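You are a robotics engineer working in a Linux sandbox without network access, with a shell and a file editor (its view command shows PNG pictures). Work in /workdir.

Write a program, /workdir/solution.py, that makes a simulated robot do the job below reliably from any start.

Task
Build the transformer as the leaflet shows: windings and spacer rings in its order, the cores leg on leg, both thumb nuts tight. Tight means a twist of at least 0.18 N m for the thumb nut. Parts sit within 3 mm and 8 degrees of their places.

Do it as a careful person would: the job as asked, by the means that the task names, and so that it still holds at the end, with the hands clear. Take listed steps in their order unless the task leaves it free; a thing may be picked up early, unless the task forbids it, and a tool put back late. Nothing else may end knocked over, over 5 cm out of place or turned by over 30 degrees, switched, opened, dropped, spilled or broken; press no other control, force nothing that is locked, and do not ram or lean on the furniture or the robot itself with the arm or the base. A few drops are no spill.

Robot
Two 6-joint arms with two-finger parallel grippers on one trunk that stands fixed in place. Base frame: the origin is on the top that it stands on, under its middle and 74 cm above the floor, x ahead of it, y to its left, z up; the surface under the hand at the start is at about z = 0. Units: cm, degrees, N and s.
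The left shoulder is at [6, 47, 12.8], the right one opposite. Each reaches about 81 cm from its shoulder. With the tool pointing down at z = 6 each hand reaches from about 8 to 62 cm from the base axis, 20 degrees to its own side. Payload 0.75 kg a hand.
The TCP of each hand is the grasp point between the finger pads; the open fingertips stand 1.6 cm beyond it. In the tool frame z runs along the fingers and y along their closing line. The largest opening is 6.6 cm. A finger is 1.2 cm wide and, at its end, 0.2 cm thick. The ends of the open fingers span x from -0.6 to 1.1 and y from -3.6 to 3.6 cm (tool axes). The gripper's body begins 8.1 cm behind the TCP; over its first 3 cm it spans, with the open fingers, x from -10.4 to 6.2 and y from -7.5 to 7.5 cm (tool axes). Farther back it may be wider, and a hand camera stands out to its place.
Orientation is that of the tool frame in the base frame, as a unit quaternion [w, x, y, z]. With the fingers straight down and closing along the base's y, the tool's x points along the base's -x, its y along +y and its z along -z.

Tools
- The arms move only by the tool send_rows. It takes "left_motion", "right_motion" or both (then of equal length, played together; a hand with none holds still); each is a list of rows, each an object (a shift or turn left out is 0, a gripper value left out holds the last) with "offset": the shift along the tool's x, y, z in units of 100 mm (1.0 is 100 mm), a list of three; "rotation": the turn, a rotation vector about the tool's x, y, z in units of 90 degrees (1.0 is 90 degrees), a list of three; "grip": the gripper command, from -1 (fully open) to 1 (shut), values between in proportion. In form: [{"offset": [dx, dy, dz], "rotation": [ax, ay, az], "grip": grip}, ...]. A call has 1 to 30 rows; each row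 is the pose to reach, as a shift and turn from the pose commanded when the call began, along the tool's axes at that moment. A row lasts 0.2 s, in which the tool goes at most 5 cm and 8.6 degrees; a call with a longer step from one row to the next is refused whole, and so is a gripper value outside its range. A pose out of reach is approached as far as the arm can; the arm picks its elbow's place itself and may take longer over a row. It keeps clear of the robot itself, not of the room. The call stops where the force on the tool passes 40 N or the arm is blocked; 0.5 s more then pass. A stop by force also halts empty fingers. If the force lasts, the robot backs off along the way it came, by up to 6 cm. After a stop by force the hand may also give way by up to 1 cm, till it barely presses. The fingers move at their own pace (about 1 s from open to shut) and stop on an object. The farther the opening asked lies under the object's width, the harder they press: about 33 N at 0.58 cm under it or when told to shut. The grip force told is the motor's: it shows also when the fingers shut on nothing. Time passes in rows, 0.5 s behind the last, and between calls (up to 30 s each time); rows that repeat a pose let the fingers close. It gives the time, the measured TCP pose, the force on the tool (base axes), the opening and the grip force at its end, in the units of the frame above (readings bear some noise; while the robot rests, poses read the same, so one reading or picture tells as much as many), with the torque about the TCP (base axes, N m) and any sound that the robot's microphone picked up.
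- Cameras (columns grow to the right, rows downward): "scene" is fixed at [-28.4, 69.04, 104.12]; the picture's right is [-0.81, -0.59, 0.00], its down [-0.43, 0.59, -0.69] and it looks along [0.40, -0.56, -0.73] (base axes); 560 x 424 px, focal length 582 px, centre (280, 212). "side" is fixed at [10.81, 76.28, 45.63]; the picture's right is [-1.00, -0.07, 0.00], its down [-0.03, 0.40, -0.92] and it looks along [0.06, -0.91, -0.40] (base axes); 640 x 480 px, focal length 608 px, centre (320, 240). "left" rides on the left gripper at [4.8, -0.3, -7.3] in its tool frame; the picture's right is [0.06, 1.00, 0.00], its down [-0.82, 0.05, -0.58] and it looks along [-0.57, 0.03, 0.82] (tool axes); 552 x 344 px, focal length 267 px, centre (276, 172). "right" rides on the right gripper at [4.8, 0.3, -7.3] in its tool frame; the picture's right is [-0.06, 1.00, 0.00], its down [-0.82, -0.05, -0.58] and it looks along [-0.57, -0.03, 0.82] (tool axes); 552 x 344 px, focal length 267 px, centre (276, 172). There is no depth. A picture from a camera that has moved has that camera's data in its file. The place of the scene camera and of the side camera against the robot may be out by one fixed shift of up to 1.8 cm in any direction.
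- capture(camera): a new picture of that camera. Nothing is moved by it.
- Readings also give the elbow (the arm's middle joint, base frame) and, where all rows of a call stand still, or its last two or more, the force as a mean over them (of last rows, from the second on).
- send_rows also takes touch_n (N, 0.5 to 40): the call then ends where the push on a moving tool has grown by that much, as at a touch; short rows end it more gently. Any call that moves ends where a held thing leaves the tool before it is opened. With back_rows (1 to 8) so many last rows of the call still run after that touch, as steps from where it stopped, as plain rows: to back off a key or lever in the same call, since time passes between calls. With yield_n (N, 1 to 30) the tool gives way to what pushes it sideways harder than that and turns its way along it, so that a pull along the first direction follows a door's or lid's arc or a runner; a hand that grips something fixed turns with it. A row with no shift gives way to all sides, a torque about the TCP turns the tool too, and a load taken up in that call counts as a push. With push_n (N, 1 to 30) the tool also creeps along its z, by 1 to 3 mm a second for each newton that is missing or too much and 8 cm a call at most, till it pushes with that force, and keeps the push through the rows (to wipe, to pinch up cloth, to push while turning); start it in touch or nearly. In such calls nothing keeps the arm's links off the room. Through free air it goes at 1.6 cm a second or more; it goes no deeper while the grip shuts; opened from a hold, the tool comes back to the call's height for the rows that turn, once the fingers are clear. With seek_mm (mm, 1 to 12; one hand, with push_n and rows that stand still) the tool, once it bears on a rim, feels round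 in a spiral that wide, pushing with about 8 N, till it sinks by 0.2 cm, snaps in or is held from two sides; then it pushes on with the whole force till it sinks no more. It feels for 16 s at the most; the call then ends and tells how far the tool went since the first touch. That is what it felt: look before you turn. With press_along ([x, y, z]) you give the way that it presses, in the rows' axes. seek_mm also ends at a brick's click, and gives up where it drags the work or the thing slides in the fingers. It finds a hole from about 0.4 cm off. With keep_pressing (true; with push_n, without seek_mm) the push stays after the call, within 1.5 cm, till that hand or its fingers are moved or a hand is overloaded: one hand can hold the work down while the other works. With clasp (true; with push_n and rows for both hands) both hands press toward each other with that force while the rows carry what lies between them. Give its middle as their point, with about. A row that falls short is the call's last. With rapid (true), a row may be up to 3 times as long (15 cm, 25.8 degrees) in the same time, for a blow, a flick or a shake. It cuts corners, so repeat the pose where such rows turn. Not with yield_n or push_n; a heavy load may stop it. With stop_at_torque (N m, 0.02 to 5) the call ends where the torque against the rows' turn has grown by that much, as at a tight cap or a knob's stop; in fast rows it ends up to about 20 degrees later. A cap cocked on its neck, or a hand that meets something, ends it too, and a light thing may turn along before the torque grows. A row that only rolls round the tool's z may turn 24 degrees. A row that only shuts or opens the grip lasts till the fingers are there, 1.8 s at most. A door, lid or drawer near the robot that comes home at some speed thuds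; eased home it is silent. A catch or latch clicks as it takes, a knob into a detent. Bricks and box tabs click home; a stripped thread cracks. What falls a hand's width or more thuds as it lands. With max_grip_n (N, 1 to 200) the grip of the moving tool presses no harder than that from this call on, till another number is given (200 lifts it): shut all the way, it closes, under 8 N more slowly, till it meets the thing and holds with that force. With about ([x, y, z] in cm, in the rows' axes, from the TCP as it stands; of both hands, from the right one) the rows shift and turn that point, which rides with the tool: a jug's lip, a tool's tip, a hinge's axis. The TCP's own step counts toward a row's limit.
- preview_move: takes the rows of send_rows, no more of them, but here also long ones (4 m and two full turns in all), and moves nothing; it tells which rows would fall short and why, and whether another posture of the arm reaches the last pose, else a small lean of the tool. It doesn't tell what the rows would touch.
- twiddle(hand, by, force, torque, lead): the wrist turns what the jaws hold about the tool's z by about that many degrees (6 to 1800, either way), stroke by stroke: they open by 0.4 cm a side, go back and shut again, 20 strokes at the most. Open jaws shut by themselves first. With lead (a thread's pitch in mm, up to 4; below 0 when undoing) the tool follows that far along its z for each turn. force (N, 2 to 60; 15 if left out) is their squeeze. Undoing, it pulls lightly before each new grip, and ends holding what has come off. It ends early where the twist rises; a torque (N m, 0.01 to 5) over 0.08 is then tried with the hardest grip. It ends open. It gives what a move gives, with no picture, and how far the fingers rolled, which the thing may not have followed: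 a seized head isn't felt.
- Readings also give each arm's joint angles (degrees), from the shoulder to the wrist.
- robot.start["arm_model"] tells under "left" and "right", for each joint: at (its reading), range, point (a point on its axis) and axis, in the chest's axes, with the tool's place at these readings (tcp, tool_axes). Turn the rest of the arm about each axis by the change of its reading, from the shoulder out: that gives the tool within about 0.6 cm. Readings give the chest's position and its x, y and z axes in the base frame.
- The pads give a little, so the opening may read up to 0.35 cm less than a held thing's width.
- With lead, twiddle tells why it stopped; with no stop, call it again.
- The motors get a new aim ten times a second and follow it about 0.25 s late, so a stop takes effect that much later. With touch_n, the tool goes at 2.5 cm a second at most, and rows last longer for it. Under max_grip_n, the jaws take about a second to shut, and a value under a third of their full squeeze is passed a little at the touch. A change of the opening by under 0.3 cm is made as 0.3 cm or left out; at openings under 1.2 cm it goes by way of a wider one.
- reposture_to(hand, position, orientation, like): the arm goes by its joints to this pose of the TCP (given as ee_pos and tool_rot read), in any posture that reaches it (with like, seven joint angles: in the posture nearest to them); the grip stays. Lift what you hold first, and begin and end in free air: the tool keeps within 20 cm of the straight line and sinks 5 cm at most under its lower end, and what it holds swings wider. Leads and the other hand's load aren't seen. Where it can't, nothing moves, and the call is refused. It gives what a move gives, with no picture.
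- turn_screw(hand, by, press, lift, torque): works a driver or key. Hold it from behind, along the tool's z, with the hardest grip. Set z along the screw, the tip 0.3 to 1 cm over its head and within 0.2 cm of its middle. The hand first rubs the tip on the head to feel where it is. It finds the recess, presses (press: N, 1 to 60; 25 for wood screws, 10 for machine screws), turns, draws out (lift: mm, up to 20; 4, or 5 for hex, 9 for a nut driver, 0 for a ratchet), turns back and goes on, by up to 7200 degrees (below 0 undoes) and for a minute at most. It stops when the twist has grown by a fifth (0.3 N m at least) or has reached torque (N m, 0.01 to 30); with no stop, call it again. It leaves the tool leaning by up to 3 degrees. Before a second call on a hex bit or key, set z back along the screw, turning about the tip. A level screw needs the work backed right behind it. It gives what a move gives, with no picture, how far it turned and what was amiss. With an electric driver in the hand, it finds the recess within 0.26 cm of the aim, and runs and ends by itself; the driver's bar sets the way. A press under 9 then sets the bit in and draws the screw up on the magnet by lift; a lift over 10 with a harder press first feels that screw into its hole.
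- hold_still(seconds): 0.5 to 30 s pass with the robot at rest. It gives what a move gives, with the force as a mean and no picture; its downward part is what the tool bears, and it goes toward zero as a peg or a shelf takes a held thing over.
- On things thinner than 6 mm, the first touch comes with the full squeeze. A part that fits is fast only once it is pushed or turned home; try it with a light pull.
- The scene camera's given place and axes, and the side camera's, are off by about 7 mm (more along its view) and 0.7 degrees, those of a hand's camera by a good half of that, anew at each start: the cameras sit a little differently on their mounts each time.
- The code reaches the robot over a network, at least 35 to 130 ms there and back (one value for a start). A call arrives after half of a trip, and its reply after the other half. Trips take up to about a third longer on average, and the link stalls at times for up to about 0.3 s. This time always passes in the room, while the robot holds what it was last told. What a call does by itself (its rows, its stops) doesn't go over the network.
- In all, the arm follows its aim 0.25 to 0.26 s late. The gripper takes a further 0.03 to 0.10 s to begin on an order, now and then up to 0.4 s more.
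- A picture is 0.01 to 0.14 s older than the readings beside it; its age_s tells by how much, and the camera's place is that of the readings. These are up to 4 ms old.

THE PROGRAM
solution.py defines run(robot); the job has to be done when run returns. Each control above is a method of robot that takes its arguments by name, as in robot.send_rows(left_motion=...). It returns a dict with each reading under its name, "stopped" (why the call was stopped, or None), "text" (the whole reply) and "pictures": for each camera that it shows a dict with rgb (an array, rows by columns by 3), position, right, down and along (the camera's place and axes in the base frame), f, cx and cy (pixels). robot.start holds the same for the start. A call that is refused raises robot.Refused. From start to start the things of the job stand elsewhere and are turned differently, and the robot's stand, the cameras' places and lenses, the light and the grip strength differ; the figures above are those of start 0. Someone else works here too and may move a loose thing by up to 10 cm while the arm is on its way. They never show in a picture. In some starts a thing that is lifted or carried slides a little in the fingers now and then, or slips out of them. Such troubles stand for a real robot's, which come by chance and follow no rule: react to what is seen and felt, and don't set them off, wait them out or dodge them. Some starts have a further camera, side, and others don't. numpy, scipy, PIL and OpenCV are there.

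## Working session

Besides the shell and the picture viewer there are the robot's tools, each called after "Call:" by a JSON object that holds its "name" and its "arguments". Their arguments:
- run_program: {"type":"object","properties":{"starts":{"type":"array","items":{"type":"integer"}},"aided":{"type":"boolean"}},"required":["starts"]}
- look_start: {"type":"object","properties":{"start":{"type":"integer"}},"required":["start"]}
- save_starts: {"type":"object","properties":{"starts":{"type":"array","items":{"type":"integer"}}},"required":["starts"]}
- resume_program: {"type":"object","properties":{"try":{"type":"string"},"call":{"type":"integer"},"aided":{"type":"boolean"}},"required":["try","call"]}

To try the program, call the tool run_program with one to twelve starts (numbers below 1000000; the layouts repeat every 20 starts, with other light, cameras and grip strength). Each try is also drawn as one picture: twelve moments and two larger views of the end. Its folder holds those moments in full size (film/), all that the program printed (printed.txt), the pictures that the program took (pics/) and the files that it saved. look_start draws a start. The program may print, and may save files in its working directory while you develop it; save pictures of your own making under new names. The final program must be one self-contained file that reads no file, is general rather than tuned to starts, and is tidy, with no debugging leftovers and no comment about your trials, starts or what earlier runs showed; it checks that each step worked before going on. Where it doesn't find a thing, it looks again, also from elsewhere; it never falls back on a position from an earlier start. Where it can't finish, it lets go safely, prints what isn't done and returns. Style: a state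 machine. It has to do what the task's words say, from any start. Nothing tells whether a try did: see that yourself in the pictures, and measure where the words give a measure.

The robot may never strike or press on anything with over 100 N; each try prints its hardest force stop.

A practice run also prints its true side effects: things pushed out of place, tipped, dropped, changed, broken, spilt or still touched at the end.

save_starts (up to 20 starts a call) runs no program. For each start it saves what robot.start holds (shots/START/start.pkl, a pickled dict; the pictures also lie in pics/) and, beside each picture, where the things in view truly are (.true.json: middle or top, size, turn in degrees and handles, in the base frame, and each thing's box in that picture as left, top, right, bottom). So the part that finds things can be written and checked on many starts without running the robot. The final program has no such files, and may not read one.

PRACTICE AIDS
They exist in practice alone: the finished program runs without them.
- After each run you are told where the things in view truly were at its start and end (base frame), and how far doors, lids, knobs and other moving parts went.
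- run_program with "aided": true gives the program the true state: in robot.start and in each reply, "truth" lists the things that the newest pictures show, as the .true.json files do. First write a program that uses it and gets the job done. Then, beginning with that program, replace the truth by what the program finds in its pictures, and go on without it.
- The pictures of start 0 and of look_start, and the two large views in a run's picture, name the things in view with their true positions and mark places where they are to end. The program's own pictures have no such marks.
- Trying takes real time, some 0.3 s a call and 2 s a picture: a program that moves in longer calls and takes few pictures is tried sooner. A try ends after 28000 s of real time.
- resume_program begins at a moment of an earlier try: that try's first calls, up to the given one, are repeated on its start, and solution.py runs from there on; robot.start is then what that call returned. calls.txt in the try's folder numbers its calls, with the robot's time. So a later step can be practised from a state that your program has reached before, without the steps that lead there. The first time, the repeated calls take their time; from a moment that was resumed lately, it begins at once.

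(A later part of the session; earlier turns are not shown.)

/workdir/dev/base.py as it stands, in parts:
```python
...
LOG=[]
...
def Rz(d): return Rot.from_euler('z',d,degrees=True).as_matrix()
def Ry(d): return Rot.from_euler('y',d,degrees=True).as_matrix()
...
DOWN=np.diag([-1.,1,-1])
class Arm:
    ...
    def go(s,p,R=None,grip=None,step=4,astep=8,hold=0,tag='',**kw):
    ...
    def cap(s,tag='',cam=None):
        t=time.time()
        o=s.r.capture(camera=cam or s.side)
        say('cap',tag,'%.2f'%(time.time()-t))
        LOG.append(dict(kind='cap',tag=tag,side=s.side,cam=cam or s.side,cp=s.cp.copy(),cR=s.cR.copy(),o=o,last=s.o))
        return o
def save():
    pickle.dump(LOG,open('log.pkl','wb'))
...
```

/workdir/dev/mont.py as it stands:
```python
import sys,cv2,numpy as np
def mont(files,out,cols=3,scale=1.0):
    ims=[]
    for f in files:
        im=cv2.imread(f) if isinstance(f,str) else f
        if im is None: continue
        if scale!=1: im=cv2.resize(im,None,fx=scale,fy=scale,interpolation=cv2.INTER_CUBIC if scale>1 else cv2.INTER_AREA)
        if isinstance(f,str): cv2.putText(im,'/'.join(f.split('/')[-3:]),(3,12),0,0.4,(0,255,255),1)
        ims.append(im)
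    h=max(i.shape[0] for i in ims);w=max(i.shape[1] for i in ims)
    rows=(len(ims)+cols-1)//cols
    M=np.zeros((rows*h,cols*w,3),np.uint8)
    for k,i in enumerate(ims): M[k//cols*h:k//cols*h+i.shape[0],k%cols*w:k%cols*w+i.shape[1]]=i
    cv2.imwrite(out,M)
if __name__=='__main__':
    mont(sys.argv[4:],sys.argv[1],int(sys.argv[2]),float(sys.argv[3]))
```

```bash
cd /workdir; cat runs/005*/log.txt | sed 's/ w 6.*t \([0-9.]*\).*/ t \1/; s/left cmd//'
```

```text
 right cmd [ 25. -40.  25.] err [ 0.32  0.16 -0.14] [ 0.3 -0.1  0.2] F [2.8, 0.8, 2.6] t 2.2
  [15. 10. 18.] err [0.2  0.01 0.7 ] [-0.6 -0.5  0. ] F [0.2, 0.3, 1.6] t 3.9
-  [15. 10.  8.] err [ 0.11 -0.23  0.68] [-0.5 -0.5 -0.1] F [-0.5, 0.5, 0.9] t 5.1
big  [15. 10. 18.] err [ 0.04 -0.01 -1.26] [ 1.7 -0.  -0.1] F [0.5, -0.6, -1.9] t 6.2
still15  [15. 10. 18.] err [ 0.   -0.02 -1.16] [ 1.7 -0.  -0.1] F [0.6, -0.3, -1.4] t 9.8
still15  [15. 10. 18.] err [ 0.   -0.02 -1.16] [ 1.7 -0.  -0.1] F [-0.3, -0.4, -1.9] t 13.3
roll15  [15. 10. 18.] err [ 0.   -0.03 -1.16] [ 1.7 -0.  -0.1] F [1.3, -0.8, -1.3] t 16.9
roll15  [15. 10. 18.] err [ 0.   -0.03 -1.16] [ 1.7 -0.  -0.1] F [0.8, -1.1, -1.2] t 20.4
roll15  [15. 10. 18.] err [-0.01 -0.02 -1.1 ] [ 1.6 -0.  -0.1] F [-0.2, -0.8, -1.0] t 24.0
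-  [15. 10.  8.] err [ 0.03 -0.14  0.7 ] [-0.6 -0.5 -0.2] F [0.5, -0.3, 1.5] t 25.1
big  [15. 10. 18.] err [ 0.08  0.11 -1.28] [ 1.7  0.  -0. ] F [0.6, -0.5, -1.3] t 26.3
tiny15  [15. 10. 18.] err [ 0.05  0.05 -1.01] [ 1.6  0.  -0. ] F [0.7, -1.9, -0.6] t 29.8
tiny15  [15. 10. 18.] err [ 0.05  0.05 -1.02] [ 1.6  0.  -0. ] F [0.4, -0.6, -2.6] t 33.4
tiny15  [15. 10. 18.] err [ 0.02  0.04 -1.01] [ 1.6  0.  -0. ] F [0.4, -0.1, -1.6] t 37.0
-  [15. 10.  8.] err [ 0.02 -0.22  0.72] [-0.5 -0.5 -0.2] F [-0.6, 0.1, 0.6] t 38.1
big  [15. 10. 18.] err [ 0.01  0.07 -1.14] [ 1.7  0.  -0. ] F [0.6, -0.3, -1.5] t 39.2
mm15  [15. 10. 18.] err [ 0.04  0.05 -1.02] [ 1.7  0.  -0. ] F [-0.1, -1.8, -1.2] t 42.8
mm15  [15. 10. 18.] err [ 0.04  0.05 -1.02] [ 1.7  0.  -0. ] F [0.0, -2.0, -1.1] t 46.4
mm15  [15. 10. 18.] err [ 0.04  0.04 -1.02] [ 1.7  0.  -0. ] F [-0.2, -1.6, -0.7] t 49.9
-  [15. 10.  8.] err [ 0.04 -0.14  0.56] [-0.5 -0.5 -0.2] F [-0.2, -0.5, 0.8] t 51.1
big  [15. 10. 18.] err [ 0.05  0.04 -1.36] [ 1.7  0.  -0. ] F [0.0, -1.1, -1.8] t 52.2
tiny1  [15.   10.   17.99] err [ 0.07  0.03 -1.24] [ 1.8  0.  -0. ] F [-0.5, 0.1, -2.5] t 53.0
tiny1  [15.   10.   17.98] err [ 0.06  0.05 -1.19] [ 1.8  0.  -0. ] F [-0.4, 0.0, -2.1] t 53.7
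tiny1  [15.   10.   17.97] err [ 0.06  0.06 -1.18] [ 1.8  0.  -0. ] F [0.7, -0.5, -1.4] t 54.5
tiny1  [15.   10.   17.96] err [ 0.06  0.06 -1.17] [ 1.8  0.  -0. ] F [0.8, -0.3, -1.9] t 55.2
tiny1  [15.   10.   17.95] err [ 0.06  0.06 -1.16] [ 1.8  0.  -0. ] F [0.4, -0.1, -1.4] t 56.0
-  [15. 10.  8.] err [ 0.05 -0.2   0.65] [-0.5 -0.5 -0.2] F [0.5, -0.3, 2.6] t 57.1
big  [15. 10. 18.] err [ 0.1   0.   -1.26] [ 1.7  0.  -0. ] F [0.6, 0.9, -1.8] t 58.3
down1  [15.   10.   17.75] err [ 0.06 -0.04 -0.88] [ 1.7  0.  -0. ] F [0.4, -2.2, -0.9] t 59.0
down1  [15.  10.  17.5] err [ 0.11 -0.19 -0.65] [ 1.3 -0.1 -0. ] F [0.5, -2.9, 0.3] t 59.8
down1  [15.   10.   17.25] err [ 0.1  -0.2  -0.64] [ 1.1 -0.1 -0. ] F [0.8, -4.5, 0.5] t 60.5
down1  [15. 10. 17.] err [ 0.06 -0.14 -0.66] [ 1.1 -0.1 -0. ] F [0.9, -3.4, -0.2] t 61.3
down1  [15.   10.   16.75] err [ 0.06 -0.13 -0.57] [ 1.1 -0.1 -0. ] F [2.0, -3.6, 0.6] t 62.0
down1  [15.  10.  16.5] err [ 0.06 -0.15 -0.53] [ 1.  -0.2 -0. ] F [1.8, -3.1, 1.0] t 62.8
down1  [15.   10.   16.25] err [ 0.07 -0.17 -0.39] [ 0.9 -0.2 -0. ] F [1.2, -3.0, 0.4] t 63.5
down1  [15. 10. 16.] err [ 0.07 -0.14 -0.41] [ 0.8 -0.2 -0.1] F [1.0, -3.1, 0.9] t 64.3
down1  [15.   10.   15.75] err [ 0.07 -0.13 -0.26] [ 0.8 -0.2 -0.1] F [0.1, -2.8, 0.9] t 65.0
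down1  [15.  10.  15.5] err [ 0.04 -0.1  -0.28] [ 0.8 -0.2 -0.1] F [1.3, -3.1, 0.9] t 65.8
down1  [15.   10.   15.25] err [ 0.05 -0.07 -0.22] [ 0.7 -0.2 -0.1] F [0.3, -2.1, 0.8] t 66.5
down1  [15. 10. 15.] err [ 0.06 -0.06 -0.18] [ 0.6 -0.3 -0.1] F [1.3, -3.6, 2.0] t 67.3
down1  [15.   10.   14.75] err [ 0.04 -0.06 -0.05] [ 0.5 -0.3 -0.1] F [1.5, -2.1, 1.3] t 68.0
down1  [15.  10.  14.5] err [ 0.05 -0.06 -0.03] [ 0.5 -0.3 -0.1] F [0.1, -2.6, 1.1] t 68.8
down1  [15.   10.   14.25] err [ 0.05 -0.08  0.04] [ 0.2 -0.3 -0.1] F [-0.2, -1.9, 0.2] t 69.5
down1  [15. 10. 14.] err [ 0.04 -0.05  0.17] [ 0.1 -0.3 -0.1] F [0.4, -1.1, 1.2] t 70.3
-  [15. 10.  8.] err [ 0.04 -0.12  0.64] [-0.5 -0.5 -0.2] F [0.8, -0.7, 1.2] t 71.2
big  [15. 10. 18.] err [ 0.02  0.09 -1.33] [ 1.7  0.  -0. ] F [0.1, -0.6, -1.8] t 72.4
down10  [15. 10. 17.] err [ 0.07 -0.13 -0.56] [ 1.  -0.2 -0. ] F [1.6, -4.1, 0.7] t 74.9
down10  [15. 10. 16.] err [ 0.03 -0.08 -0.32] [ 0.8 -0.2 -0.1] F [0.6, -3.0, 1.4] t 77.5
down10  [15. 10. 15.] err [ 0.03 -0.11  0.04] [ 0.3 -0.3 -0.1] F [1.3, -1.9, 1.6] t 80.0
down10  [15. 10. 14.] err [ 0.03 -0.06  0.29] [-0.1 -0.3 -0.1] F [0.8, -0.9, 1.7] t 82.6
down10  [15. 10. 13.] err [ 0.01 -0.08  0.56] [-0.5 -0.5 -0.1] F [0.6, 0.3, 1.1] t 85.1
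down10  [15. 10. 12.] err [ 0.01 -0.12  0.54] [-0.6 -0.5 -0.1] F [-0.7, 0.1, 1.0] t 87.7
down10  [15. 10. 11.] err [ 0.02 -0.1   0.56] [-0.5 -0.5 -0.2] F [0.1, -0.5, 1.4] t 90.2
down10  [15. 10. 10.] err [ 0.01 -0.17  0.61] [-0.6 -0.5 -0.2] F [0.0, -0.6, 1.5] t 92.8
up10  [15. 10. 11.] err [-0.08  0.19 -0.29] [ 0.5 -0.2 -0.2] F [-1.7, 2.2, -1.0] t 95.3
up10  [15. 10. 12.] err [-0.03  0.19 -0.69] [ 1.  -0.1 -0.2] F [-0.5, -0.4, -1.5] t 97.9
up10  [15. 10. 13.] err [-0.05  0.18 -1.07] [ 1.6 -0.  -0.1] F [-0.2, 0.3, -2.6] t 100.6
up10  [15. 10. 14.] err [-0.04  0.19 -1.22] [ 1.9  0.  -0.1] F [0.5, -0.8, -1.8] t 103.2
y  [15.  10.1 14. ] err [-0.01  0.08 -1.09] [ 1.7 -0.  -0.1] F [0.2, -1.1, -2.6] t 105.7
y  [15.  10.2 14. ] err [-0.01 -0.02 -0.98] [ 1.6 -0.  -0.1] F [1.4, -2.0, -1.1] t 108.3
y  [15.  10.3 14. ] err [-0.02 -0.12 -0.91] [ 1.4 -0.1 -0.1] F [0.5, -2.9, -1.1] t 110.8
-y  [15.  10.2 14. ] err [-0.03 -0.02 -0.91] [ 1.4 -0.1 -0.1] F [0.4, -0.8, -2.3] t 113.4
-y  [15.  10.1 14. ] err [-0.03  0.08 -0.91] [ 1.4 -0.1 -0.1] F [-0.1, -0.3, -1.5] t 115.9
-y  [15. 10. 14.] err [-0.02  0.16 -0.88] [ 1.4 -0.1 -0.1] F [-0.6, 0.0, -1.0] t 118.5
-x  [14.9 10.  14. ] err [ 0.07  0.17 -0.88] [ 1.4 -0.1 -0.1] F [0.3, 1.0, -1.6] t 121.0
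-x  [14.8 10.  14. ] err [ 0.08  0.16 -0.87] [ 1.4 -0.1 -0.1] F [-0.9, -0.8, -1.0] t 123.6
-x  [14.7 10.  14. ] err [ 0.14  0.12 -0.84] [ 1.4 -0.1 -0. ] F [-0.2, 0.2, -1.2] t 126.1
x  [14.8 10.  14. ] err [ 0.04  0.12 -0.84] [ 1.4 -0.1 -0. ] F [0.0, -0.6, -0.4] t 128.7
x  [14.9 10.  14. ] err [-0.06  0.08 -0.78] [ 1.3 -0.1 -0. ] F [0.6, 1.2, -1.3] t 131.2
x  [15. 10. 14.] err [-0.11  0.09 -0.78] [ 1.3 -0.1 -0. ] F [0.2, -1.1, -2.7] t 133.8
```

```bash
cd /workdir; cat dev/base.py dev/kin.py > solution.py; cat >> solution.py <<'E'
def run(robot):
    np.set_printoptions(precision=2,suppress=True,linewidth=200)
    LOG.append(dict(kind='start',o=robot.start))
    T={}
    for t in robot.start['truth']:
        T.setdefault(t['name']+('2' if t['tilt']>90 else ''),[]).append(t)
    L=Arm(robot,'left');R=Arm(robot,'right')
    L.go([25,40,25],DOWN);R.go([25,-40,25],DOWN)
    def view(A,name,c,yaw,tilt,dist,zmin):
        Rt=Rz(yaw)@DOWN@Ry(-tilt)
        look=Rt@np.array([-.42,0,.907]);cam=np.array(c)-look*dist;p=cam-Rt@np.array([4.8,0,-7.3])
        if p[2]<zmin: p=p-look*(zmin-p[2])/-look[2]
        if np.linalg.norm(p-A.cp)>6: A.go([A.cp[0],A.cp[1],max(A.cp[2],13)]);A.go([p[0],p[1],max(p[2],13)],Rt)
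        A.go(p,Rt,hold=2);A.cap(name)
    for A,names in ((R,['transformer base','ferrite core','spacer ring','red winding','clamp bar','thumb nut']),(L,['transformer base','ferrite core2','coil former','taped winding','copper winding'])):
        for n in names:
            t=T[n][0];c=np.array(t['centre']);g=1 if A is L else -1
            az=math.degrees(math.atan2(c[1]-47*g,c[0]-6))
            if n=='transformer base':
                for yaw,tilt,d in [(az,0,22),(az,25,20),(az+60,0,22),(az-60,0,22),(az+30,20,18),(az-30,20,18),(az+120,0,20),(az-120,0,20),(az,-20,20)]:
                    view(A,n,c-[0,0,1],yaw,tilt,d,12)
            else:
                for yaw,tilt,d in [(az,0,12),(az+50,0,12),(az-50,0,12),(az,35,13),(az+25,30,13),(az,-22,12)]:
                    view(A,n,c,yaw,tilt,d,t['foot_top_z'][1]+3)
        A.go([A.cp[0],A.cp[1],16]);A.go([25,40*g,25],DOWN)
        for gr in (-1,-.5,0,.5,1,-1):
            A.go(A.cp,grip=gr,hold=6);A.cap('fingers')
    save()
E
```

```text
(no output)
```

Call:
{"name": "run_program", "arguments": {"starts": [17], "aided": true}}

```text
start 17: the program ran to its end; ended at 266 s after 222 calls; force stops 7, the hardest at 67 N; side effects: pb fuse20 tipped; pb fuse20 was pushed out of place; picture: runs/006_start17/film.png
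truly, at the start (base frame, cm): transformer base middle [31.0, 2.4, 4.4], turned 47.0 degrees; ferrite core middle [37.8, 25.5, 1.6], turned -72.0 degrees; ferrite core middle [26.4, 16.0, 1.6], turned -123.0 degrees; coil former middle [36.2, 15.9, 2.2], turned 115.0 degrees; copper winding middle [46.8, 20.8, 0.7], turned -156.0 degrees; spacer ring middle [29.5, -12.9, 1.6], turned -96.0 degrees; taped winding middle [14.1, 28.1, 0.6], turned -52.0 degrees; spacer ring middle [28.7, -20.1, 1.6], turned -96.0 degrees; red winding middle [36.6, -13.7, 1.8], turned -96.0 degrees; clamp bar middle [35.0, -33.9, 0.5], turned 160.0 degrees; thumb nut middle [44.7, -5.5, 0.7], turned -59.0 degrees; thumb nut middle [16.3, -17.8, 0.7], turned -96.0 degrees; ribbed parts rest middle [32.7, -16.9, 0.7], turned -96.0 degrees; transformer leaflet middle [62.4, -2.7, 13.3], turned -88.0 degrees; orange fuse middle [35.9, 39.0, 2.6], turned -90.0 degrees; short terminal block middle [31.5, 39.0, 2.4], turned -90.0 degrees
truly, at the end (base frame, cm): transformer base middle [29.2, 3.7, 4.4], turned 37.0 degrees; ferrite core middle [37.8, 25.5, 1.6], turned -72.0 degrees; ferrite core middle [26.4, 16.0, 1.6], turned -123.0 degrees; coil former middle [36.2, 15.9, 2.2], turned 115.0 degrees; copper winding middle [46.8, 20.8, 0.7], turned -156.0 degrees; spacer ring middle [29.5, -13.1, 1.6], turned -97.0 degrees; taped winding middle [14.1, 28.1, 0.6], turned -52.0 degrees; spacer ring middle [28.6, -20.2, 1.6], turned -97.0 degrees; red winding middle [36.1, -15.8, 1.5], turned -82.0 degrees; clamp bar middle [35.0, -33.9, 0.5], turned 160.0 degrees; thumb nut middle [44.7, -5.5, 0.7], turned -59.0 degrees; thumb nut middle [16.3, -17.8, 0.7], turned -96.0 degrees; ribbed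 parts rest middle [32.6, -17.1, 0.7], turned -97.0 degrees; transformer leaflet middle [62.4, -2.7, 13.3], turned -88.0 degrees
```

```bash
cd /workdir; grep -n -v 'stop None' runs/006*/log.txt | grep -v cap | cut -c1-260; python3 - <<'E'
import pickle,sys,cv2
sys.path.insert(0,'dev')
from mont import mont
L=pickle.load(open('runs/006_start17/log.pkl','rb'))
C=[e for e in L if e['kind']=='cap']
ims=[]
for i,e in enumerate(C):
    im=e['o']['pictures'][e['cam']]['rgb'][::-1,::-1,::-1].copy();im=cv2.resize(im,None,fx=.4,fy=.4,interpolation=cv2.INTER_AREA);cv2.putText(im,str(i),(2,14),0,.5,(0,255,255),1);ims.append(im)
mont(ims,'dev/a.png',8)
E
```

```text
79: right cmd [ 34.78 -34.     4.08] err [13.   23.84 -0.38] [-62.2  10.2  89.8] F [-4.7, -6.8, 0.4] w 6.59 stop stopped in row 4 (right hand): the force on the tool passed its limit at 67 N (the readings are from after the stop); the commanded pose is now the
92: right cmd [44.53 -5.68 13.  ] err [ -3.86  -7.09 -10.02] [-58.2   0.2  70.6] F [1.6, -10.6, 7.2] w 6.59 stop stopped in row 6 (right hand): the force on the tool passed its limit at 46 N (the readings are from after the stop); the commanded pose is now the
93: right cmd [44.53 -5.68  4.3 ] err [-1.   -7.29 -1.81] [-55.7  -7.4  71.9] F [0.5, 0.7, 1.6] w 6.53 stop stopped in row 5 (right hand): the force on the tool passed its limit at 46 N (the readings are from after the stop); the commanded pose is now the meas
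103: right cmd [45.46 -4.69  4.3 ] err [-1.98 -7.27  2.08] [-49.8  -1.   80.3] F [-1.3, -3.9, 1.0] w 6.59 stop stopped in row 9 (right hand): the force on the tool passed its limit at 56 N (the readings are from after the stop); the commanded pose is now the m
196: left cmd [46.55 20.96 13.  ] err [-12.54   2.15  -5.11] [-34.2  73.5  89.7] F [0.8, 1.3, 2.3] w 6.59 stop stopped in row 9 (left hand): the force on the tool passed its limit at 49 N (the readings are from after the stop); the commanded pose is now the me
197: left cmd [46.55 20.96  4.4 ] err [-12.05   1.05   3.33] [-34.7  72.9  91.8] F [0.1, -4.5, 5.0] w 6.59 stop stopped in row 3 (left hand): the force on the tool passed its limit at 40 N (the readings are from after the stop); the commanded pose is now the m
207: left cmd [47.73 20.2   4.4 ] err [-11.88   2.89   5.6 ] [-23.9  64.2 102.5] F [0.2, 0.6, 4.4] w 6.59 stop stopped in row 8 (left hand): the force on the tool passed its limit at 56 N (the readings are from after the stop); the commanded pose is now the me
```

View /workdir/dev/a.png

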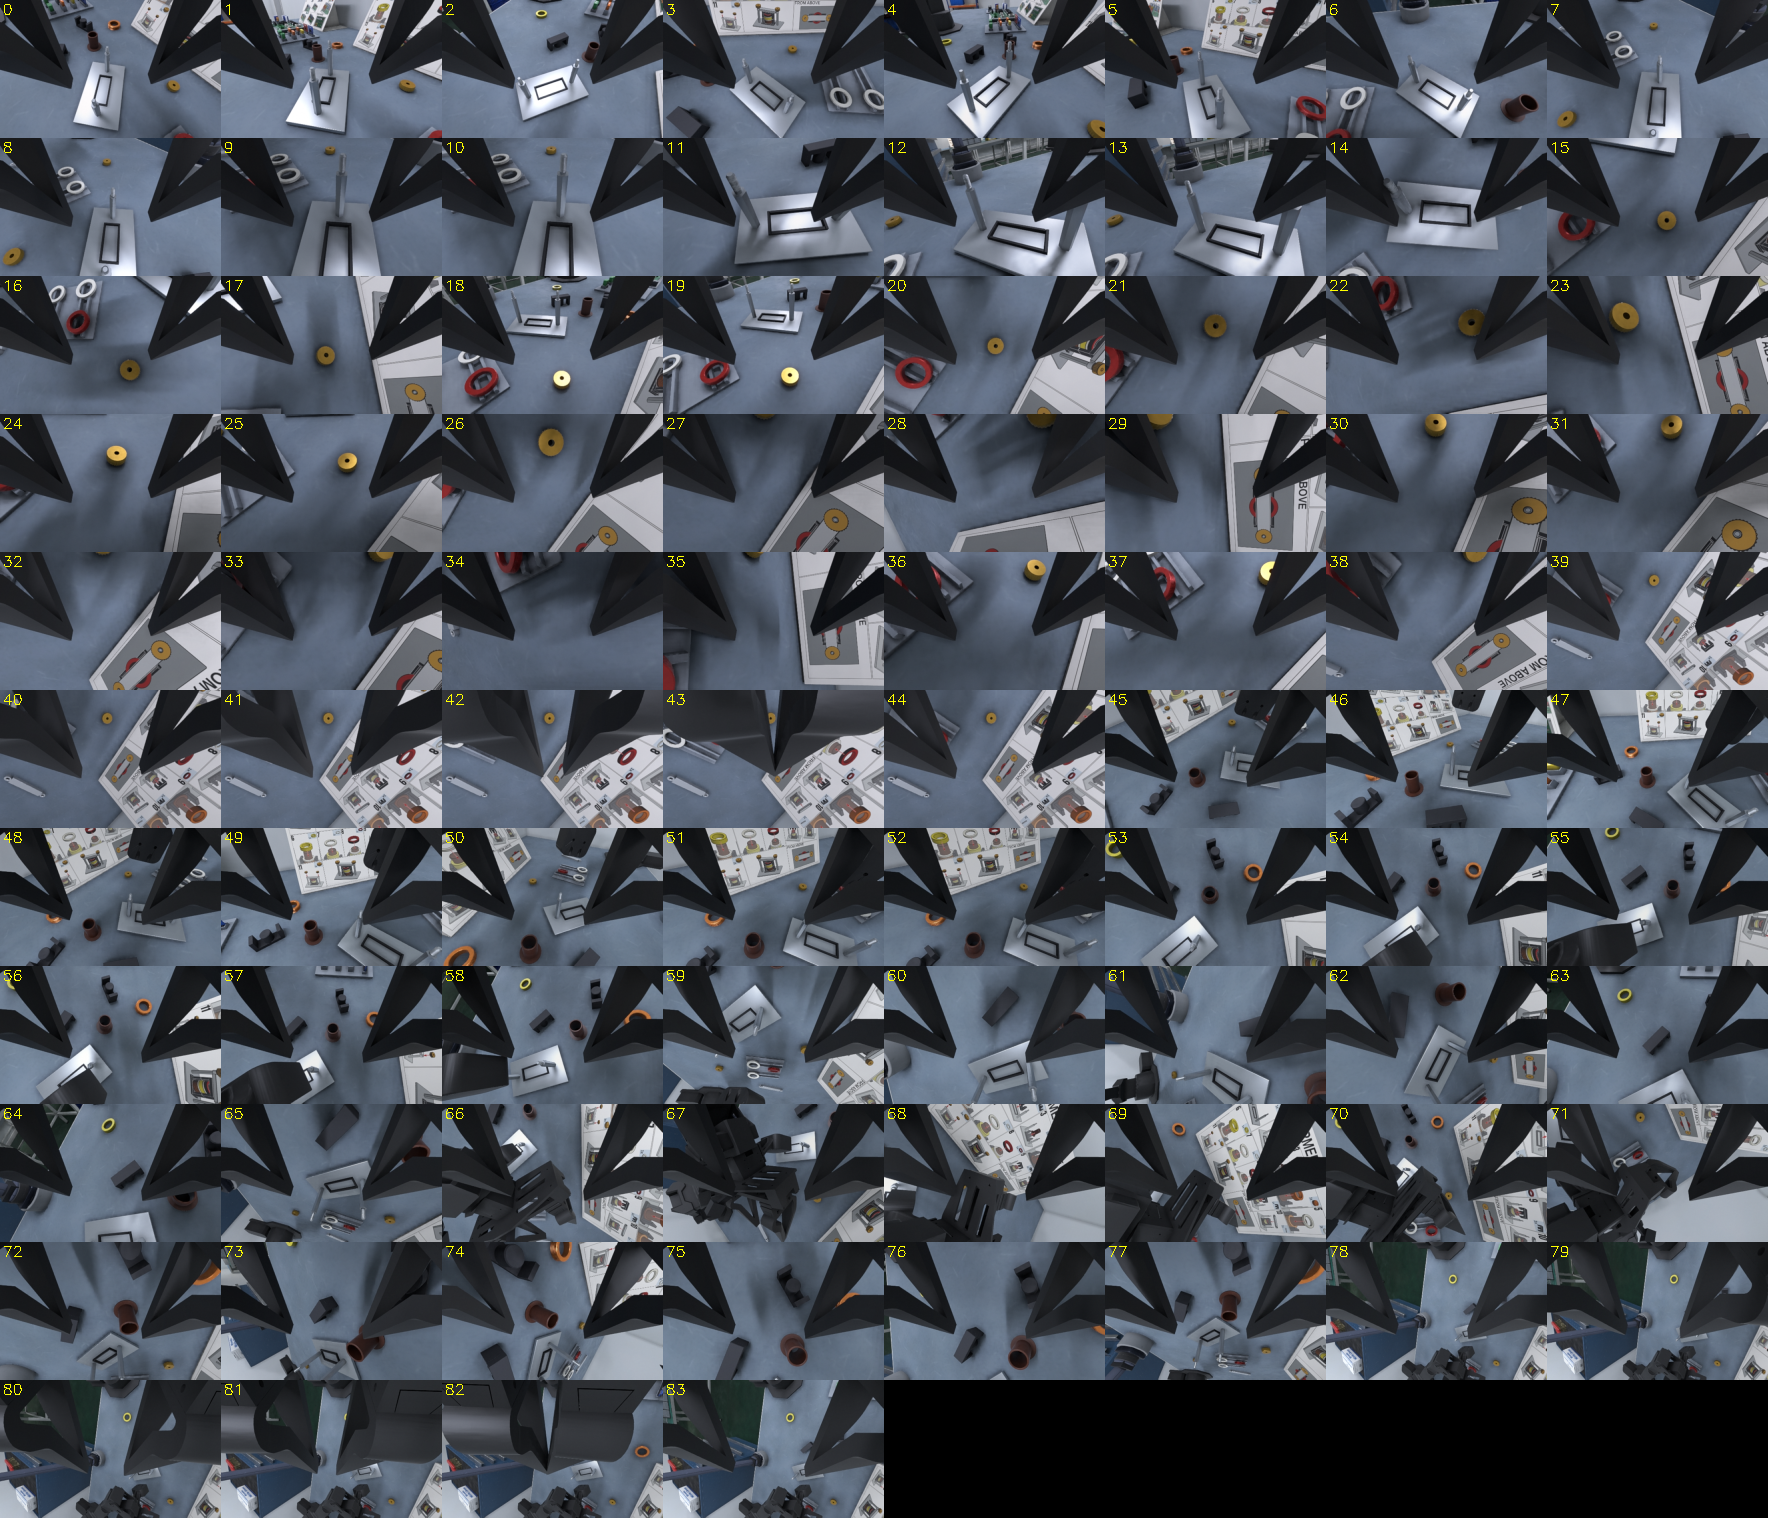

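```bash
cd /workdir; python3 - <<'E'
import pickle,sys,cv2,re,numpy as np
sys.path.insert(0,'dev')
from mont import mont
L=pickle.load(open('runs/006_start17/log.pkl','rb'))
seen=set()
for i,e in enumerate(L):
    if e['kind']=='move':
        o=e['o']
        for l in o['text'].split('\n'):
            if not re.match(r'(left_|right_|chest|clock)',l):
                k=re.sub(r'[-\d.]+','#',l)
                if k not in seen: seen.add(k);print(i,l)
print([k for k in o])
for i,e in enumerate(L[:34]):
    if e['kind']=='move' and i>18: print(i,e['cp'].round(1),e['o']['right_ee_pos'],e['o']['right_joint angles'])
C=[e for e in L if e['kind']=='cap']
def z(i,x0,y0,x1,y1,s): 
    e=C[i];im=e['o']['pictures'][e['cam']]['rgb'][::-1,::-1,::-1][y0:y1,x0:x1];return cv2.resize(im,None,fx=s,fy=s,interpolation=cv2.INTER_CUBIC)
mont([z(9,200,30,400,344,3),z(11,130,60,330,344,3),z(12,70,60,270,344,3)],'dev/a.png',3)
E
```

```text
1 left joints allow a turn about the tool's z of: [190.0, -150.0]
2 right joints allow a turn about the tool's z of: [150.0, -190.0]
26 right hand out of reach, approached as far as the arm can: row 19 (row 19: the arm is stretched; short by 0.5 cm and 6.0 degrees)
30 right hand out of reach, approached as far as the arm can: row 9 (row 9: joint 6 at its end (1 is at the shoulder); short by 0.2 cm and 6.0 degrees)
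79 stops so far: 1, the hardest at 67 N
79 stopped in row 4 (right hand): the force on the tool passed its limit at 67 N (the readings are from after the stop); the commanded pose is now the measured one
120 left hand out of reach, approached as far as the arm can: row 7 (row 7: the arm would meet the other arm; short by 1.5 cm and 3.0 degrees)
196 stopped in row 9 (left hand): the force on the tool passed its limit at 49 N (the readings are from after the stop); the commanded pose is now the measured one
['stopped', 'text', 'clock', 'left_ee_pos', 'left_tool_rot', 'left_force', 'left_mean force', 'left_ft_torque', 'left_width', 'left_finger_force', 'left_joint angles', 'left_elbow', 'right_ee_pos', 'right_tool_rot', 'right_force', 'right_mean force', 'right_ft_torque', 'right_width', 'right_finger_force', 'right_joint angles', 'right_elbow', "left joints allow a turn about the tool's z of", 'chest position', 'chest axes', 'stops so far', 'truth', 'pictures']
19 [31.4 -4.3 12. ] [31.32, -4.22, 11.76] [54.5, 19.4, 0.0, 87.2, 14.2, 58.9, -44.6]
21 [31.4 -4.3 13. ] [31.11, -4.45, 11.73] [54.5, 19.4, 0.0, 87.1, 14.2, 59.8, -44.3]
22 [25.4 -1.3 13. ] [25.48, -1.49, 13.43] [71.9, 17.8, 0.0, 86.4, -14.4, 60.6, 43.9]
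23 [25.4 -1.3 12. ] [25.48, -1.26, 12.97] [72.0, 18.2, 0.0, 86.8, -14.8, 59.3, 44.7]
25 [25.4 -1.3 13. ] [25.44, -1.55, 12.89] [72.0, 18.2, 0.0, 86.7, -14.8, 60.4, 44.6]
26 [34.6  2.6 14.2] [34.13, 2.49, 14.58] [60.2, 56.5, 0.0, 13.7, 0.5, 108.7, -116.9]
27 [34.6  2.6 14.2] [34.14, 2.49, 14.58] [60.2, 56.5, 0.0, 13.7, 0.5, 108.7, -117.0]
29 [34.6  2.6 14.2] [34.14, 2.49, 14.58] [60.2, 56.5, 0.0, 13.7, 0.5, 108.7, -117.0]
30 [29.   5.4 14.2] [31.49, 3.96, 14.66] [63.3, 56.1, 0.0, 14.4, 0.4, 108.1, -174.9]
31 [29.   5.4 14.2] [31.44, 3.98, 14.66] [63.3, 56.1, 0.0, 14.4, 0.4, 108.1, -174.9]
33 [31.1  2.7 14.8] [31.46, 4.0, 13.24] [63.3, 56.0, 0.0, 17.5, 0.4, 106.4, -175.0]
```

View /workdir/dev/a.png

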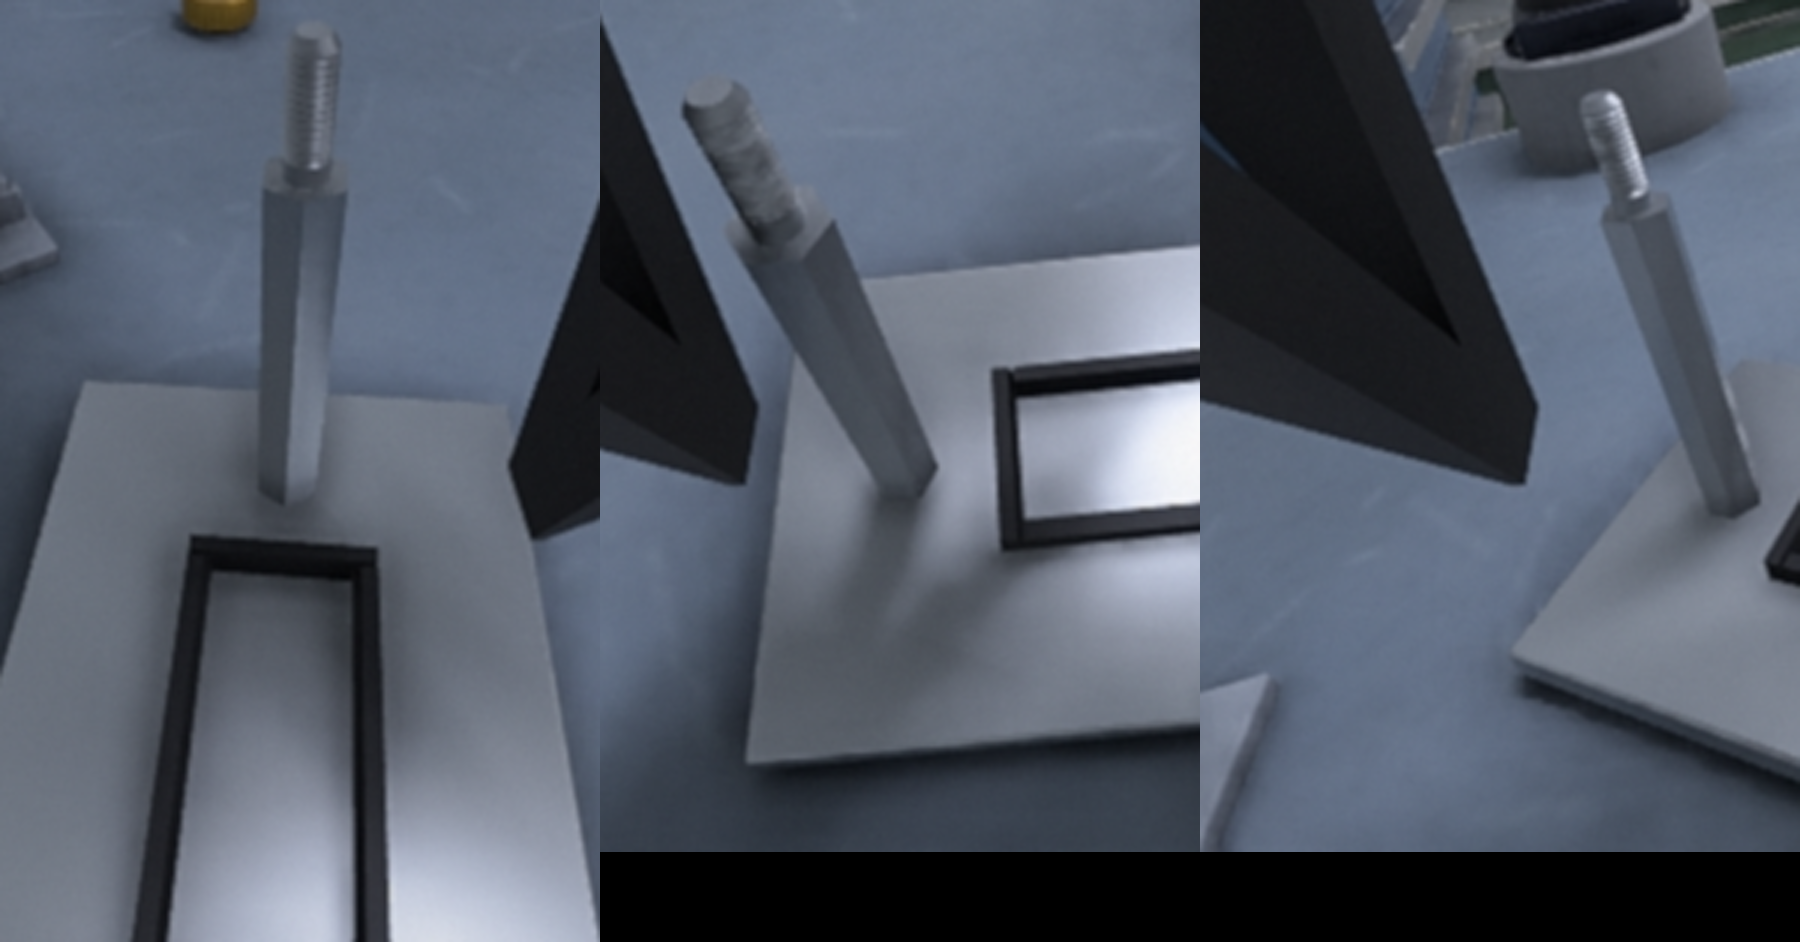

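```bash
cd /workdir
cat > dev/mot.py <<'E'
import math, pickle, time, os
import numpy as np, cv2
from scipy.spatial.transform import Rotation
LOG=[]
def say(*a):
    with open('log.txt','a') as f: print(*a,file=f)
def save(): pickle.dump(LOG,open('log.pkl','wb'))
def rotv(v):
    a=math.sqrt(v[0]**2+v[1]**2+v[2]**2)
    if a<1e-12: return np.eye(3)
    K=np.array([[0,-v[2],v[1]],[v[2],0,-v[0]],[-v[1],v[0],0]])/a
    return np.eye(3)+math.sin(a)*K+(1-math.cos(a))*K@K
def logR(R): return Rotation.from_matrix(R).as_rotvec()
def Rz(a): return rotv([0,0,a])
def Ry(a): return rotv([0,a,0])
def Rx(a): return rotv([a,0,0])
def qR(q): return Rotation.from_quat([q[1],q[2],q[3],q[0]]).as_matrix()
D=math.pi/180
DOWN=np.diag([-1.,1,-1]);J=[0,1,3,4,5,6]
LO=np.array([-175,-104,2,-175,-105,-175])*D;HI=np.array([175,70,178,175,126,175])*D
class Kin:
    def __init__(s,side):
        s.g=g=1 if side=='left' else -1
        s.pt=np.array([[6,47*g,8],[6,47*g,12.8],[11.955,47*g,42.8],[11.955,47*g,62.8],[11.955,47*g,72.8],[11.955,47*g,83.28]])
        s.ax=np.array([[0,0,-g],[0,1,0],[0,1,0],[0,0,-g],[0,1,0],[0,0,-g]],float)
        s.p0=np.array([11.955,47*g,92.78])
    def fk(s,q,full=False):
        R=np.eye(3);t=np.zeros(3);P=[];A=[]
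        for i in range(6):
            P.append(R@s.pt[i]+t);A.append(R@s.ax[i])
            Q=rotv(s.ax[i]*q[i]);t=t+R@(s.pt[i]-Q@s.pt[i]);R=R@Q
        p=R@s.p0+t
        if full: return p,R,np.array(P),np.array(A)
        return p,R
    def ik(s,p,R):
        w=p-19.98*R[:,2]-s.pt[1];az=math.atan2(w[1],w[0]);r=math.hypot(w[0],w[1]);a=math.hypot(5.955,30);b=30;off=math.atan2(5.955,30)
        c=(r*r+w[2]**2-a*a-b*b)/(2*a*b)
        if abs(c)>1: return None
        e=math.acos(c);q1=math.atan2(r,w[2])-math.atan2(b*math.sin(e),a+b*c)-off;q2=e+off
        M=(Rz(az)@Ry(q1+q2)).T@R
        return np.array([-s.g*az,q1,q2,-s.g*math.atan2(M[1,2],M[0,2]),math.acos(np.clip(M[2,2],-1,1)),-s.g*math.atan2(M[2,1],-M[2,0])])
    def ok(s,q,m=6*D): return q is not None and (q>LO+m).all() and (q<HI-m).all() and q[2]>28*D
class Arm:
    def __init__(s,robot,side):
        s.r=robot;s.side=side;s.k=Kin(side);s.upd(robot.start);s.cp=s.p.copy();s.cR=s.R.copy()
    def upd(s,o):
        s.o=o;s.p=np.array(o[s.side+'_ee_pos'],float);s.R=qR(o[s.side+'_tool_rot']);s.q=np.array(o[s.side+'_joint angles'])[J]*D
    def poses(s,P,grip=None,tag='',**kw):
        for i in range(0,len(P),30):
            rows=[dict(offset=list(s.cR.T@(p-s.cp)/10),rotation=list(logR(s.cR.T@R)/(90*D))) for p,R in P[i:i+30]]
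            if grip is not None:
                for r in rows:r['grip']=grip
            o=s.r.send_rows(**{s.side+'_motion':rows},**kw);s.upd(o);s.cp,s.cR=P[i:i+30][-1]
            bad=o['stopped'] or 'out of reach' in o['text']
            say(tag,s.side,'cmd',s.cp.round(2),'err',(s.p-s.cp).round(2),(logR(s.R@s.cR.T)/D).round(1),'F',o[s.side+'_force'],'w',o[s.side+'_width'],'t',o['clock'],o['text'].split('\n')[-1] if bad else '')
            LOG.append(dict(kind='move',tag=tag,side=s.side,cp=s.cp.copy(),cR=s.cR.copy(),o=o))
            if bad: s.cp,s.cR=s.p.copy(),s.R.copy();return False
        return True
    def go(s,p,R=None,hold=0,step=4,**kw):
        p=np.array(p,float);R=s.cR if R is None else R
        q0=s.k.ik(s.cp,s.cR);q1=s.k.ik(p,R)
        n=max(1,math.ceil(np.linalg.norm(p-s.cp)/step),math.ceil(np.abs(q1-q0)[3:].sum()/(7*D)),math.ceil(np.linalg.norm(logR(R@s.cR.T))/(7*D)))
        while True:
            P=[(s.cp+(p-s.cp)*k/n,s.k.fk(q0+(q1-q0)*k/n)[1]) for k in range(0,n+1)]
            if max(np.linalg.norm(logR(a[1].T@b[1])) for a,b in zip(P,P[1:]))<8.3*D: break
            n+=1
        return s.poses(P[1:]+P[-1:]*hold,**kw)
    def cap(s,tag='',cam=None):
        o=s.r.capture(camera=cam or s.side)
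        LOG.append(dict(kind='cap',tag=tag,side=s.side,cam=cam or s.side,cp=s.cp.copy(),cR=s.cR.copy(),o=o,last=s.o))
        return o
E
cat dev/mot.py > solution.py; cat >> solution.py <<'E'
def run(robot):
    np.set_printoptions(precision=2,suppress=True,linewidth=200)
    LOG.append(dict(kind='start',o=robot.start))
    T={}
    for t in robot.start['truth']:
        T.setdefault(t['name']+('2' if t['tilt']>90 else ''),[]).append(t)
    L=Arm(robot,'left');R=Arm(robot,'right')
    L.go([25,40,25],DOWN);R.go([25,-40,25],DOWN)
    b=T['transformer base'][0];bc=np.array(b['centre']);u=Rz(b['yaw']*D)[:,0];studs=[bc+u*4.8,bc-u*4.8]
    def view(A,name,c,yaw,tilt,dist,zmin):
        Rt=Rz(yaw*D)@DOWN@Ry(-tilt*D)
        look=Rt@np.array([-.42,0,.907]);cam=np.array(c)-look*dist;p=cam-Rt@np.array([4.8,0,-7.3])
        if p[2]<zmin: p=p-look*(zmin-p[2])/-look[2]
        if not (A.k.ok(A.k.ik(p,Rt)) and A.k.ok(A.k.ik(np.r_[p[:2],max(14,p[2])],Rt))) or p[0]>42 or np.hypot(*p[:2])<17: return
        if p[2]<11 and min(np.linalg.norm((x-s)[:2]) for s in studs for x in (p,cam))<9: return
        if np.linalg.norm(p-A.cp)>2: A.go([A.cp[0],A.cp[1],max(A.cp[2],14)]);A.go([p[0],p[1],max(p[2],14)],Rt)
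        A.go(p,Rt,hold=2);A.cap(name)
    for A in (R,L):
        g=A.k.g
        for n in ['transformer base','ferrite core','ferrite core2','coil former','taped winding','copper winding','spacer ring','red winding','clamp bar','thumb nut']:
            if n not in T: continue
            t=T[n][-1];c=np.array(t['centre'])
            az=math.degrees(math.atan2(c[1]-47*g,c[0]-6))
            if n=='transformer base':
                for yaw,tilt,d in [(az,0,22),(az,25,20),(az+60,0,22),(az-60,0,22),(az+30,20,18),(az-30,20,18),(az+120,0,20),(az-120,0,20),(az,-15,20),(az,0,30)]:
                    view(A,n,c-[0,0,1],yaw,tilt,d,13)
            elif c[1]*g>0:
                for yaw,tilt,d in [(az,0,11),(az+60,0,11),(az-60,0,11),(az,30,13),(az+25,25,13),(az,-20,12)]:
                    view(A,n,c,yaw,tilt,d,t['foot_top_z'][1]+3.5)
        A.go([A.cp[0],A.cp[1],16]);A.go([25,-35 if g<0 else 22,16],DOWN)
        for gr in (-1,-.5,0,.5,1,-1):
            A.go(A.cp,grip=gr,hold=6);A.cap('fingers')
        A.go([25,40*g,25],DOWN)
    save()
E
python3 - <<'E'
import sys;sys.path.insert(0,'/workdir/dev')
from mot import *
for s in ('left','right'):
    k=Kin(s);q=np.array([40,10,80,15,70,-130])*D;print(k.ik(*k.fk(q))/D)
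E
```

```text
[  40.   10.   80.   15.   70. -130.]
[  40.   10.   80.   15.   70. -130.]
```

Call:
{"name": "run_program", "arguments": {"starts": [9,10,2], "aided": true}}

```text
start 9: the program ran to its end; ended at 381 s after 238 calls; force stops 0; side effects: none; picture: runs/007_start9/film.png
truly, at the start (base frame, cm): transformer base middle [27.6, 3.5, 4.4], turned 115.0 degrees; ferrite core middle [17.7, 17.3, 1.6], turned 96.0 degrees; ferrite core middle [31.3, 34.7, 1.6], turned -72.0 degrees; coil former middle [19.6, 27.9, 2.2], turned -169.0 degrees; copper winding middle [11.7, 7.6, 0.7], turned -91.0 degrees; spacer ring middle [22.0, -12.9, 1.6], turned -85.0 degrees; taped winding middle [27.4, 24.7, 0.6], turned -5.0 degrees; spacer ring middle [22.6, -20.0, 1.6], turned -85.0 degrees; red winding middle [29.2, -12.3, 1.8], turned -85.0 degrees; clamp bar middle [10.1, -19.7, 0.5], turned 56.0 degrees; thumb nut middle [36.7, -27.0, 0.7], turned 149.0 degrees; thumb nut middle [13.6, -3.1, 0.7], turned 76.0 degrees; ribbed parts rest middle [25.9, -16.1, 0.7], turned -85.0 degrees; transformer leaflet middle [50.1, 7.0, 13.3], turned -92.0 degrees; orange fuse middle [25.9, 44.0, 2.6], turned -90.0 degrees; yellow fuse middle [29.9, 44.0, 2.6], turned -90.0 degrees
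truly, at the end (base frame, cm): transformer base middle [27.6, 3.5, 4.4], turned 115.0 degrees; ferrite core middle [17.7, 17.3, 1.6], turned 96.0 degrees; ferrite core middle [31.3, 34.7, 1.6], turned -72.0 degrees; coil former middle [19.6, 27.9, 2.2], turned -169.0 degrees; copper winding middle [11.7, 7.6, 0.7], turned -91.0 degrees; spacer ring middle [22.0, -12.9, 1.6], turned -85.0 degrees; taped winding middle [27.4, 24.7, 0.6], turned -5.0 degrees; spacer ring middle [22.6, -20.0, 1.6], turned -85.0 degrees; red winding middle [29.2, -12.3, 1.8], turned -85.0 degrees; clamp bar middle [10.1, -19.7, 0.5], turned 56.0 degrees; thumb nut middle [36.7, -27.0, 0.7], turned 149.0 degrees; thumb nut middle [13.6, -3.1, 0.7], turned 76.0 degrees; orange fuse middle [25.9, 44.0, 2.6], turned -90.0 degrees; yellow fuse middle [29.9, 44.0, 2.6], turned -90.0 degrees; short terminal block middle [21.5, 44.0, 2.4], turned -90.0 degrees; orange fuse middle [25.9, 50.4, 2.6], turned -90.0 degrees

start 10: the program ran to its end; ended at 404 s after 264 calls; force stops 0; side effects: none; picture: runs/007_start10/film.png
truly, at the start (base frame, cm): transformer base middle [29.2, -5.5, 4.4], turned 45.0 degrees; ferrite core middle [31.7, 20.1, 1.6], turned 82.0 degrees; ferrite core middle [12.3, 19.6, 1.6], turned -94.0 degrees; coil former middle [11.0, -13.9, 2.2], turned 62.0 degrees; copper winding middle [15.2, 9.5, 0.7], turned -49.0 degrees; spacer ring middle [25.7, -23.4, 1.6], turned -86.0 degrees; taped winding middle [28.2, 8.3, 0.6], turned 123.0 degrees; spacer ring middle [26.2, -30.6, 1.6], turned -86.0 degrees; red winding middle [32.9, -22.9, 1.8], turned -86.0 degrees; clamp bar middle [13.3, -23.5, 0.5], turned 50.0 degrees; thumb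 nut middle [17.6, 0.1, 0.7], turned -42.0 degrees; thumb nut middle [40.4, -36.2, 0.7], turned 18.0 degrees; orange fuse middle [29.9, 40.4, 2.6], turned -90.0 degrees; orange fuse middle [25.9, 40.4, 2.6], turned -90.0 degrees; driver card middle [34.3, 40.4, 3.2], turned -90.0 degrees; long terminal block middle [21.5, 40.4, 2.4], turned -90.0 degrees
truly, at the end (base frame, cm): transformer base middle [29.2, -5.5, 4.4], turned 45.0 degrees; ferrite core middle [31.7, 20.1, 1.6], turned 82.0 degrees; ferrite core middle [12.3, 19.6, 1.6], turned -94.0 degrees; coil former middle [6.6, -5.5, 2.2], turned 60.0 degrees; copper winding middle [15.2, 9.5, 0.7], turned -49.0 degrees; spacer ring middle [25.7, -23.4, 1.6], turned -86.0 degrees; taped winding middle [28.2, 8.3, 0.6], turned 123.0 degrees; spacer ring middle [26.2, -30.6, 1.6], turned -86.0 degrees; red winding middle [32.9, -22.9, 1.8], turned -86.0 degrees; clamp bar middle [13.3, -23.5, 0.5], turned 50.0 degrees; thumb nut middle [17.6, 0.1, 0.7], turned -42.0 degrees; thumb nut middle [40.4, -36.2, 0.7], turned 18.0 degrees; orange fuse middle [25.9, 40.4, 2.6], turned -90.0 degrees; orange fuse middle [29.9, 40.4, 2.6], turned -90.0 degrees; orange fuse middle [25.9, 34.0, 2.6], turned -90.0 degrees; long terminal block middle [21.5, 40.4, 2.4], turned -90.0 degrees

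start 2: the program ran to its end; ended at 370 s after 232 calls; force stops 0; side effects: none; picture: runs/007_start2/film.png
truly, at the start (base frame, cm): transformer base middle [23.3, -2.5, 4.4], turned -84.0 degrees; ferrite core middle [37.3, 6.6, 1.6], turned 121.0 degrees; ferrite core middle [14.8, 12.7, 1.6], turned -81.0 degrees; coil former middle [30.0, 29.6, 2.2], turned 74.0 degrees; copper winding middle [1.9, 9.9, 0.7], turned 45.0 degrees; spacer ring middle [23.1, -21.4, 1.6], turned -62.0 degrees; taped winding middle [25.5, 16.4, 0.6], turned 176.0 degrees; spacer ring middle [26.5, -27.7, 1.6], turned -62.0 degrees; red winding middle [29.4, -18.0, 1.8], turned -62.0 degrees; clamp bar middle [12.6, -2.1, 0.5], turned -70.0 degrees; thumb nut middle [14.1, -37.4, 0.7], turned 90.0 degrees; thumb nut middle [34.4, -4.6, 0.7], turned 0.0 degrees; yellow fuse middle [29.9, 39.0, 2.6], turned -90.0 degrees; control card middle [34.3, 39.0, 3.2], turned -90.0 degrees; orange fuse middle [25.9, 39.0, 2.6], turned -90.0 degrees; transformer leaflet middle [52.2, 10.6, 13.3], turned -93.0 degrees
truly, at the end (base frame, cm): transformer base middle [23.3, -2.5, 4.4], turned -84.0 degrees; ferrite core middle [37.3, 6.6, 1.6], turned 121.0 degrees; ferrite core middle [14.8, 12.7, 1.6], turned -81.0 degrees; coil former middle [30.0, 29.6, 2.2], turned 74.0 degrees; copper winding middle [1.9, 9.9, 0.7], turned 45.0 degrees; spacer ring middle [23.1, -21.4, 1.6], turned -62.0 degrees; taped winding middle [25.5, 16.4, 0.6], turned 176.0 degrees; spacer ring middle [26.5, -27.7, 1.6], turned -62.0 degrees; red winding middle [29.4, -18.0, 1.8], turned -62.0 degrees; clamp bar middle [12.6, -2.1, 0.5], turned -70.0 degrees; thumb nut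 middle [14.1, -37.4, 0.7], turned 90.0 degrees; thumb nut middle [34.4, -4.6, 0.7], turned 0.0 degrees; orange fuse middle [25.9, 39.0, 2.6], turned -90.0 degrees; yellow fuse middle [29.9, 39.0, 2.6], turned -90.0 degrees; short terminal block middle [21.5, 39.0, 2.4], turned -90.0 degrees; orange fuse middle [29.9, 45.4, 2.6], turned -90.0 degrees
```

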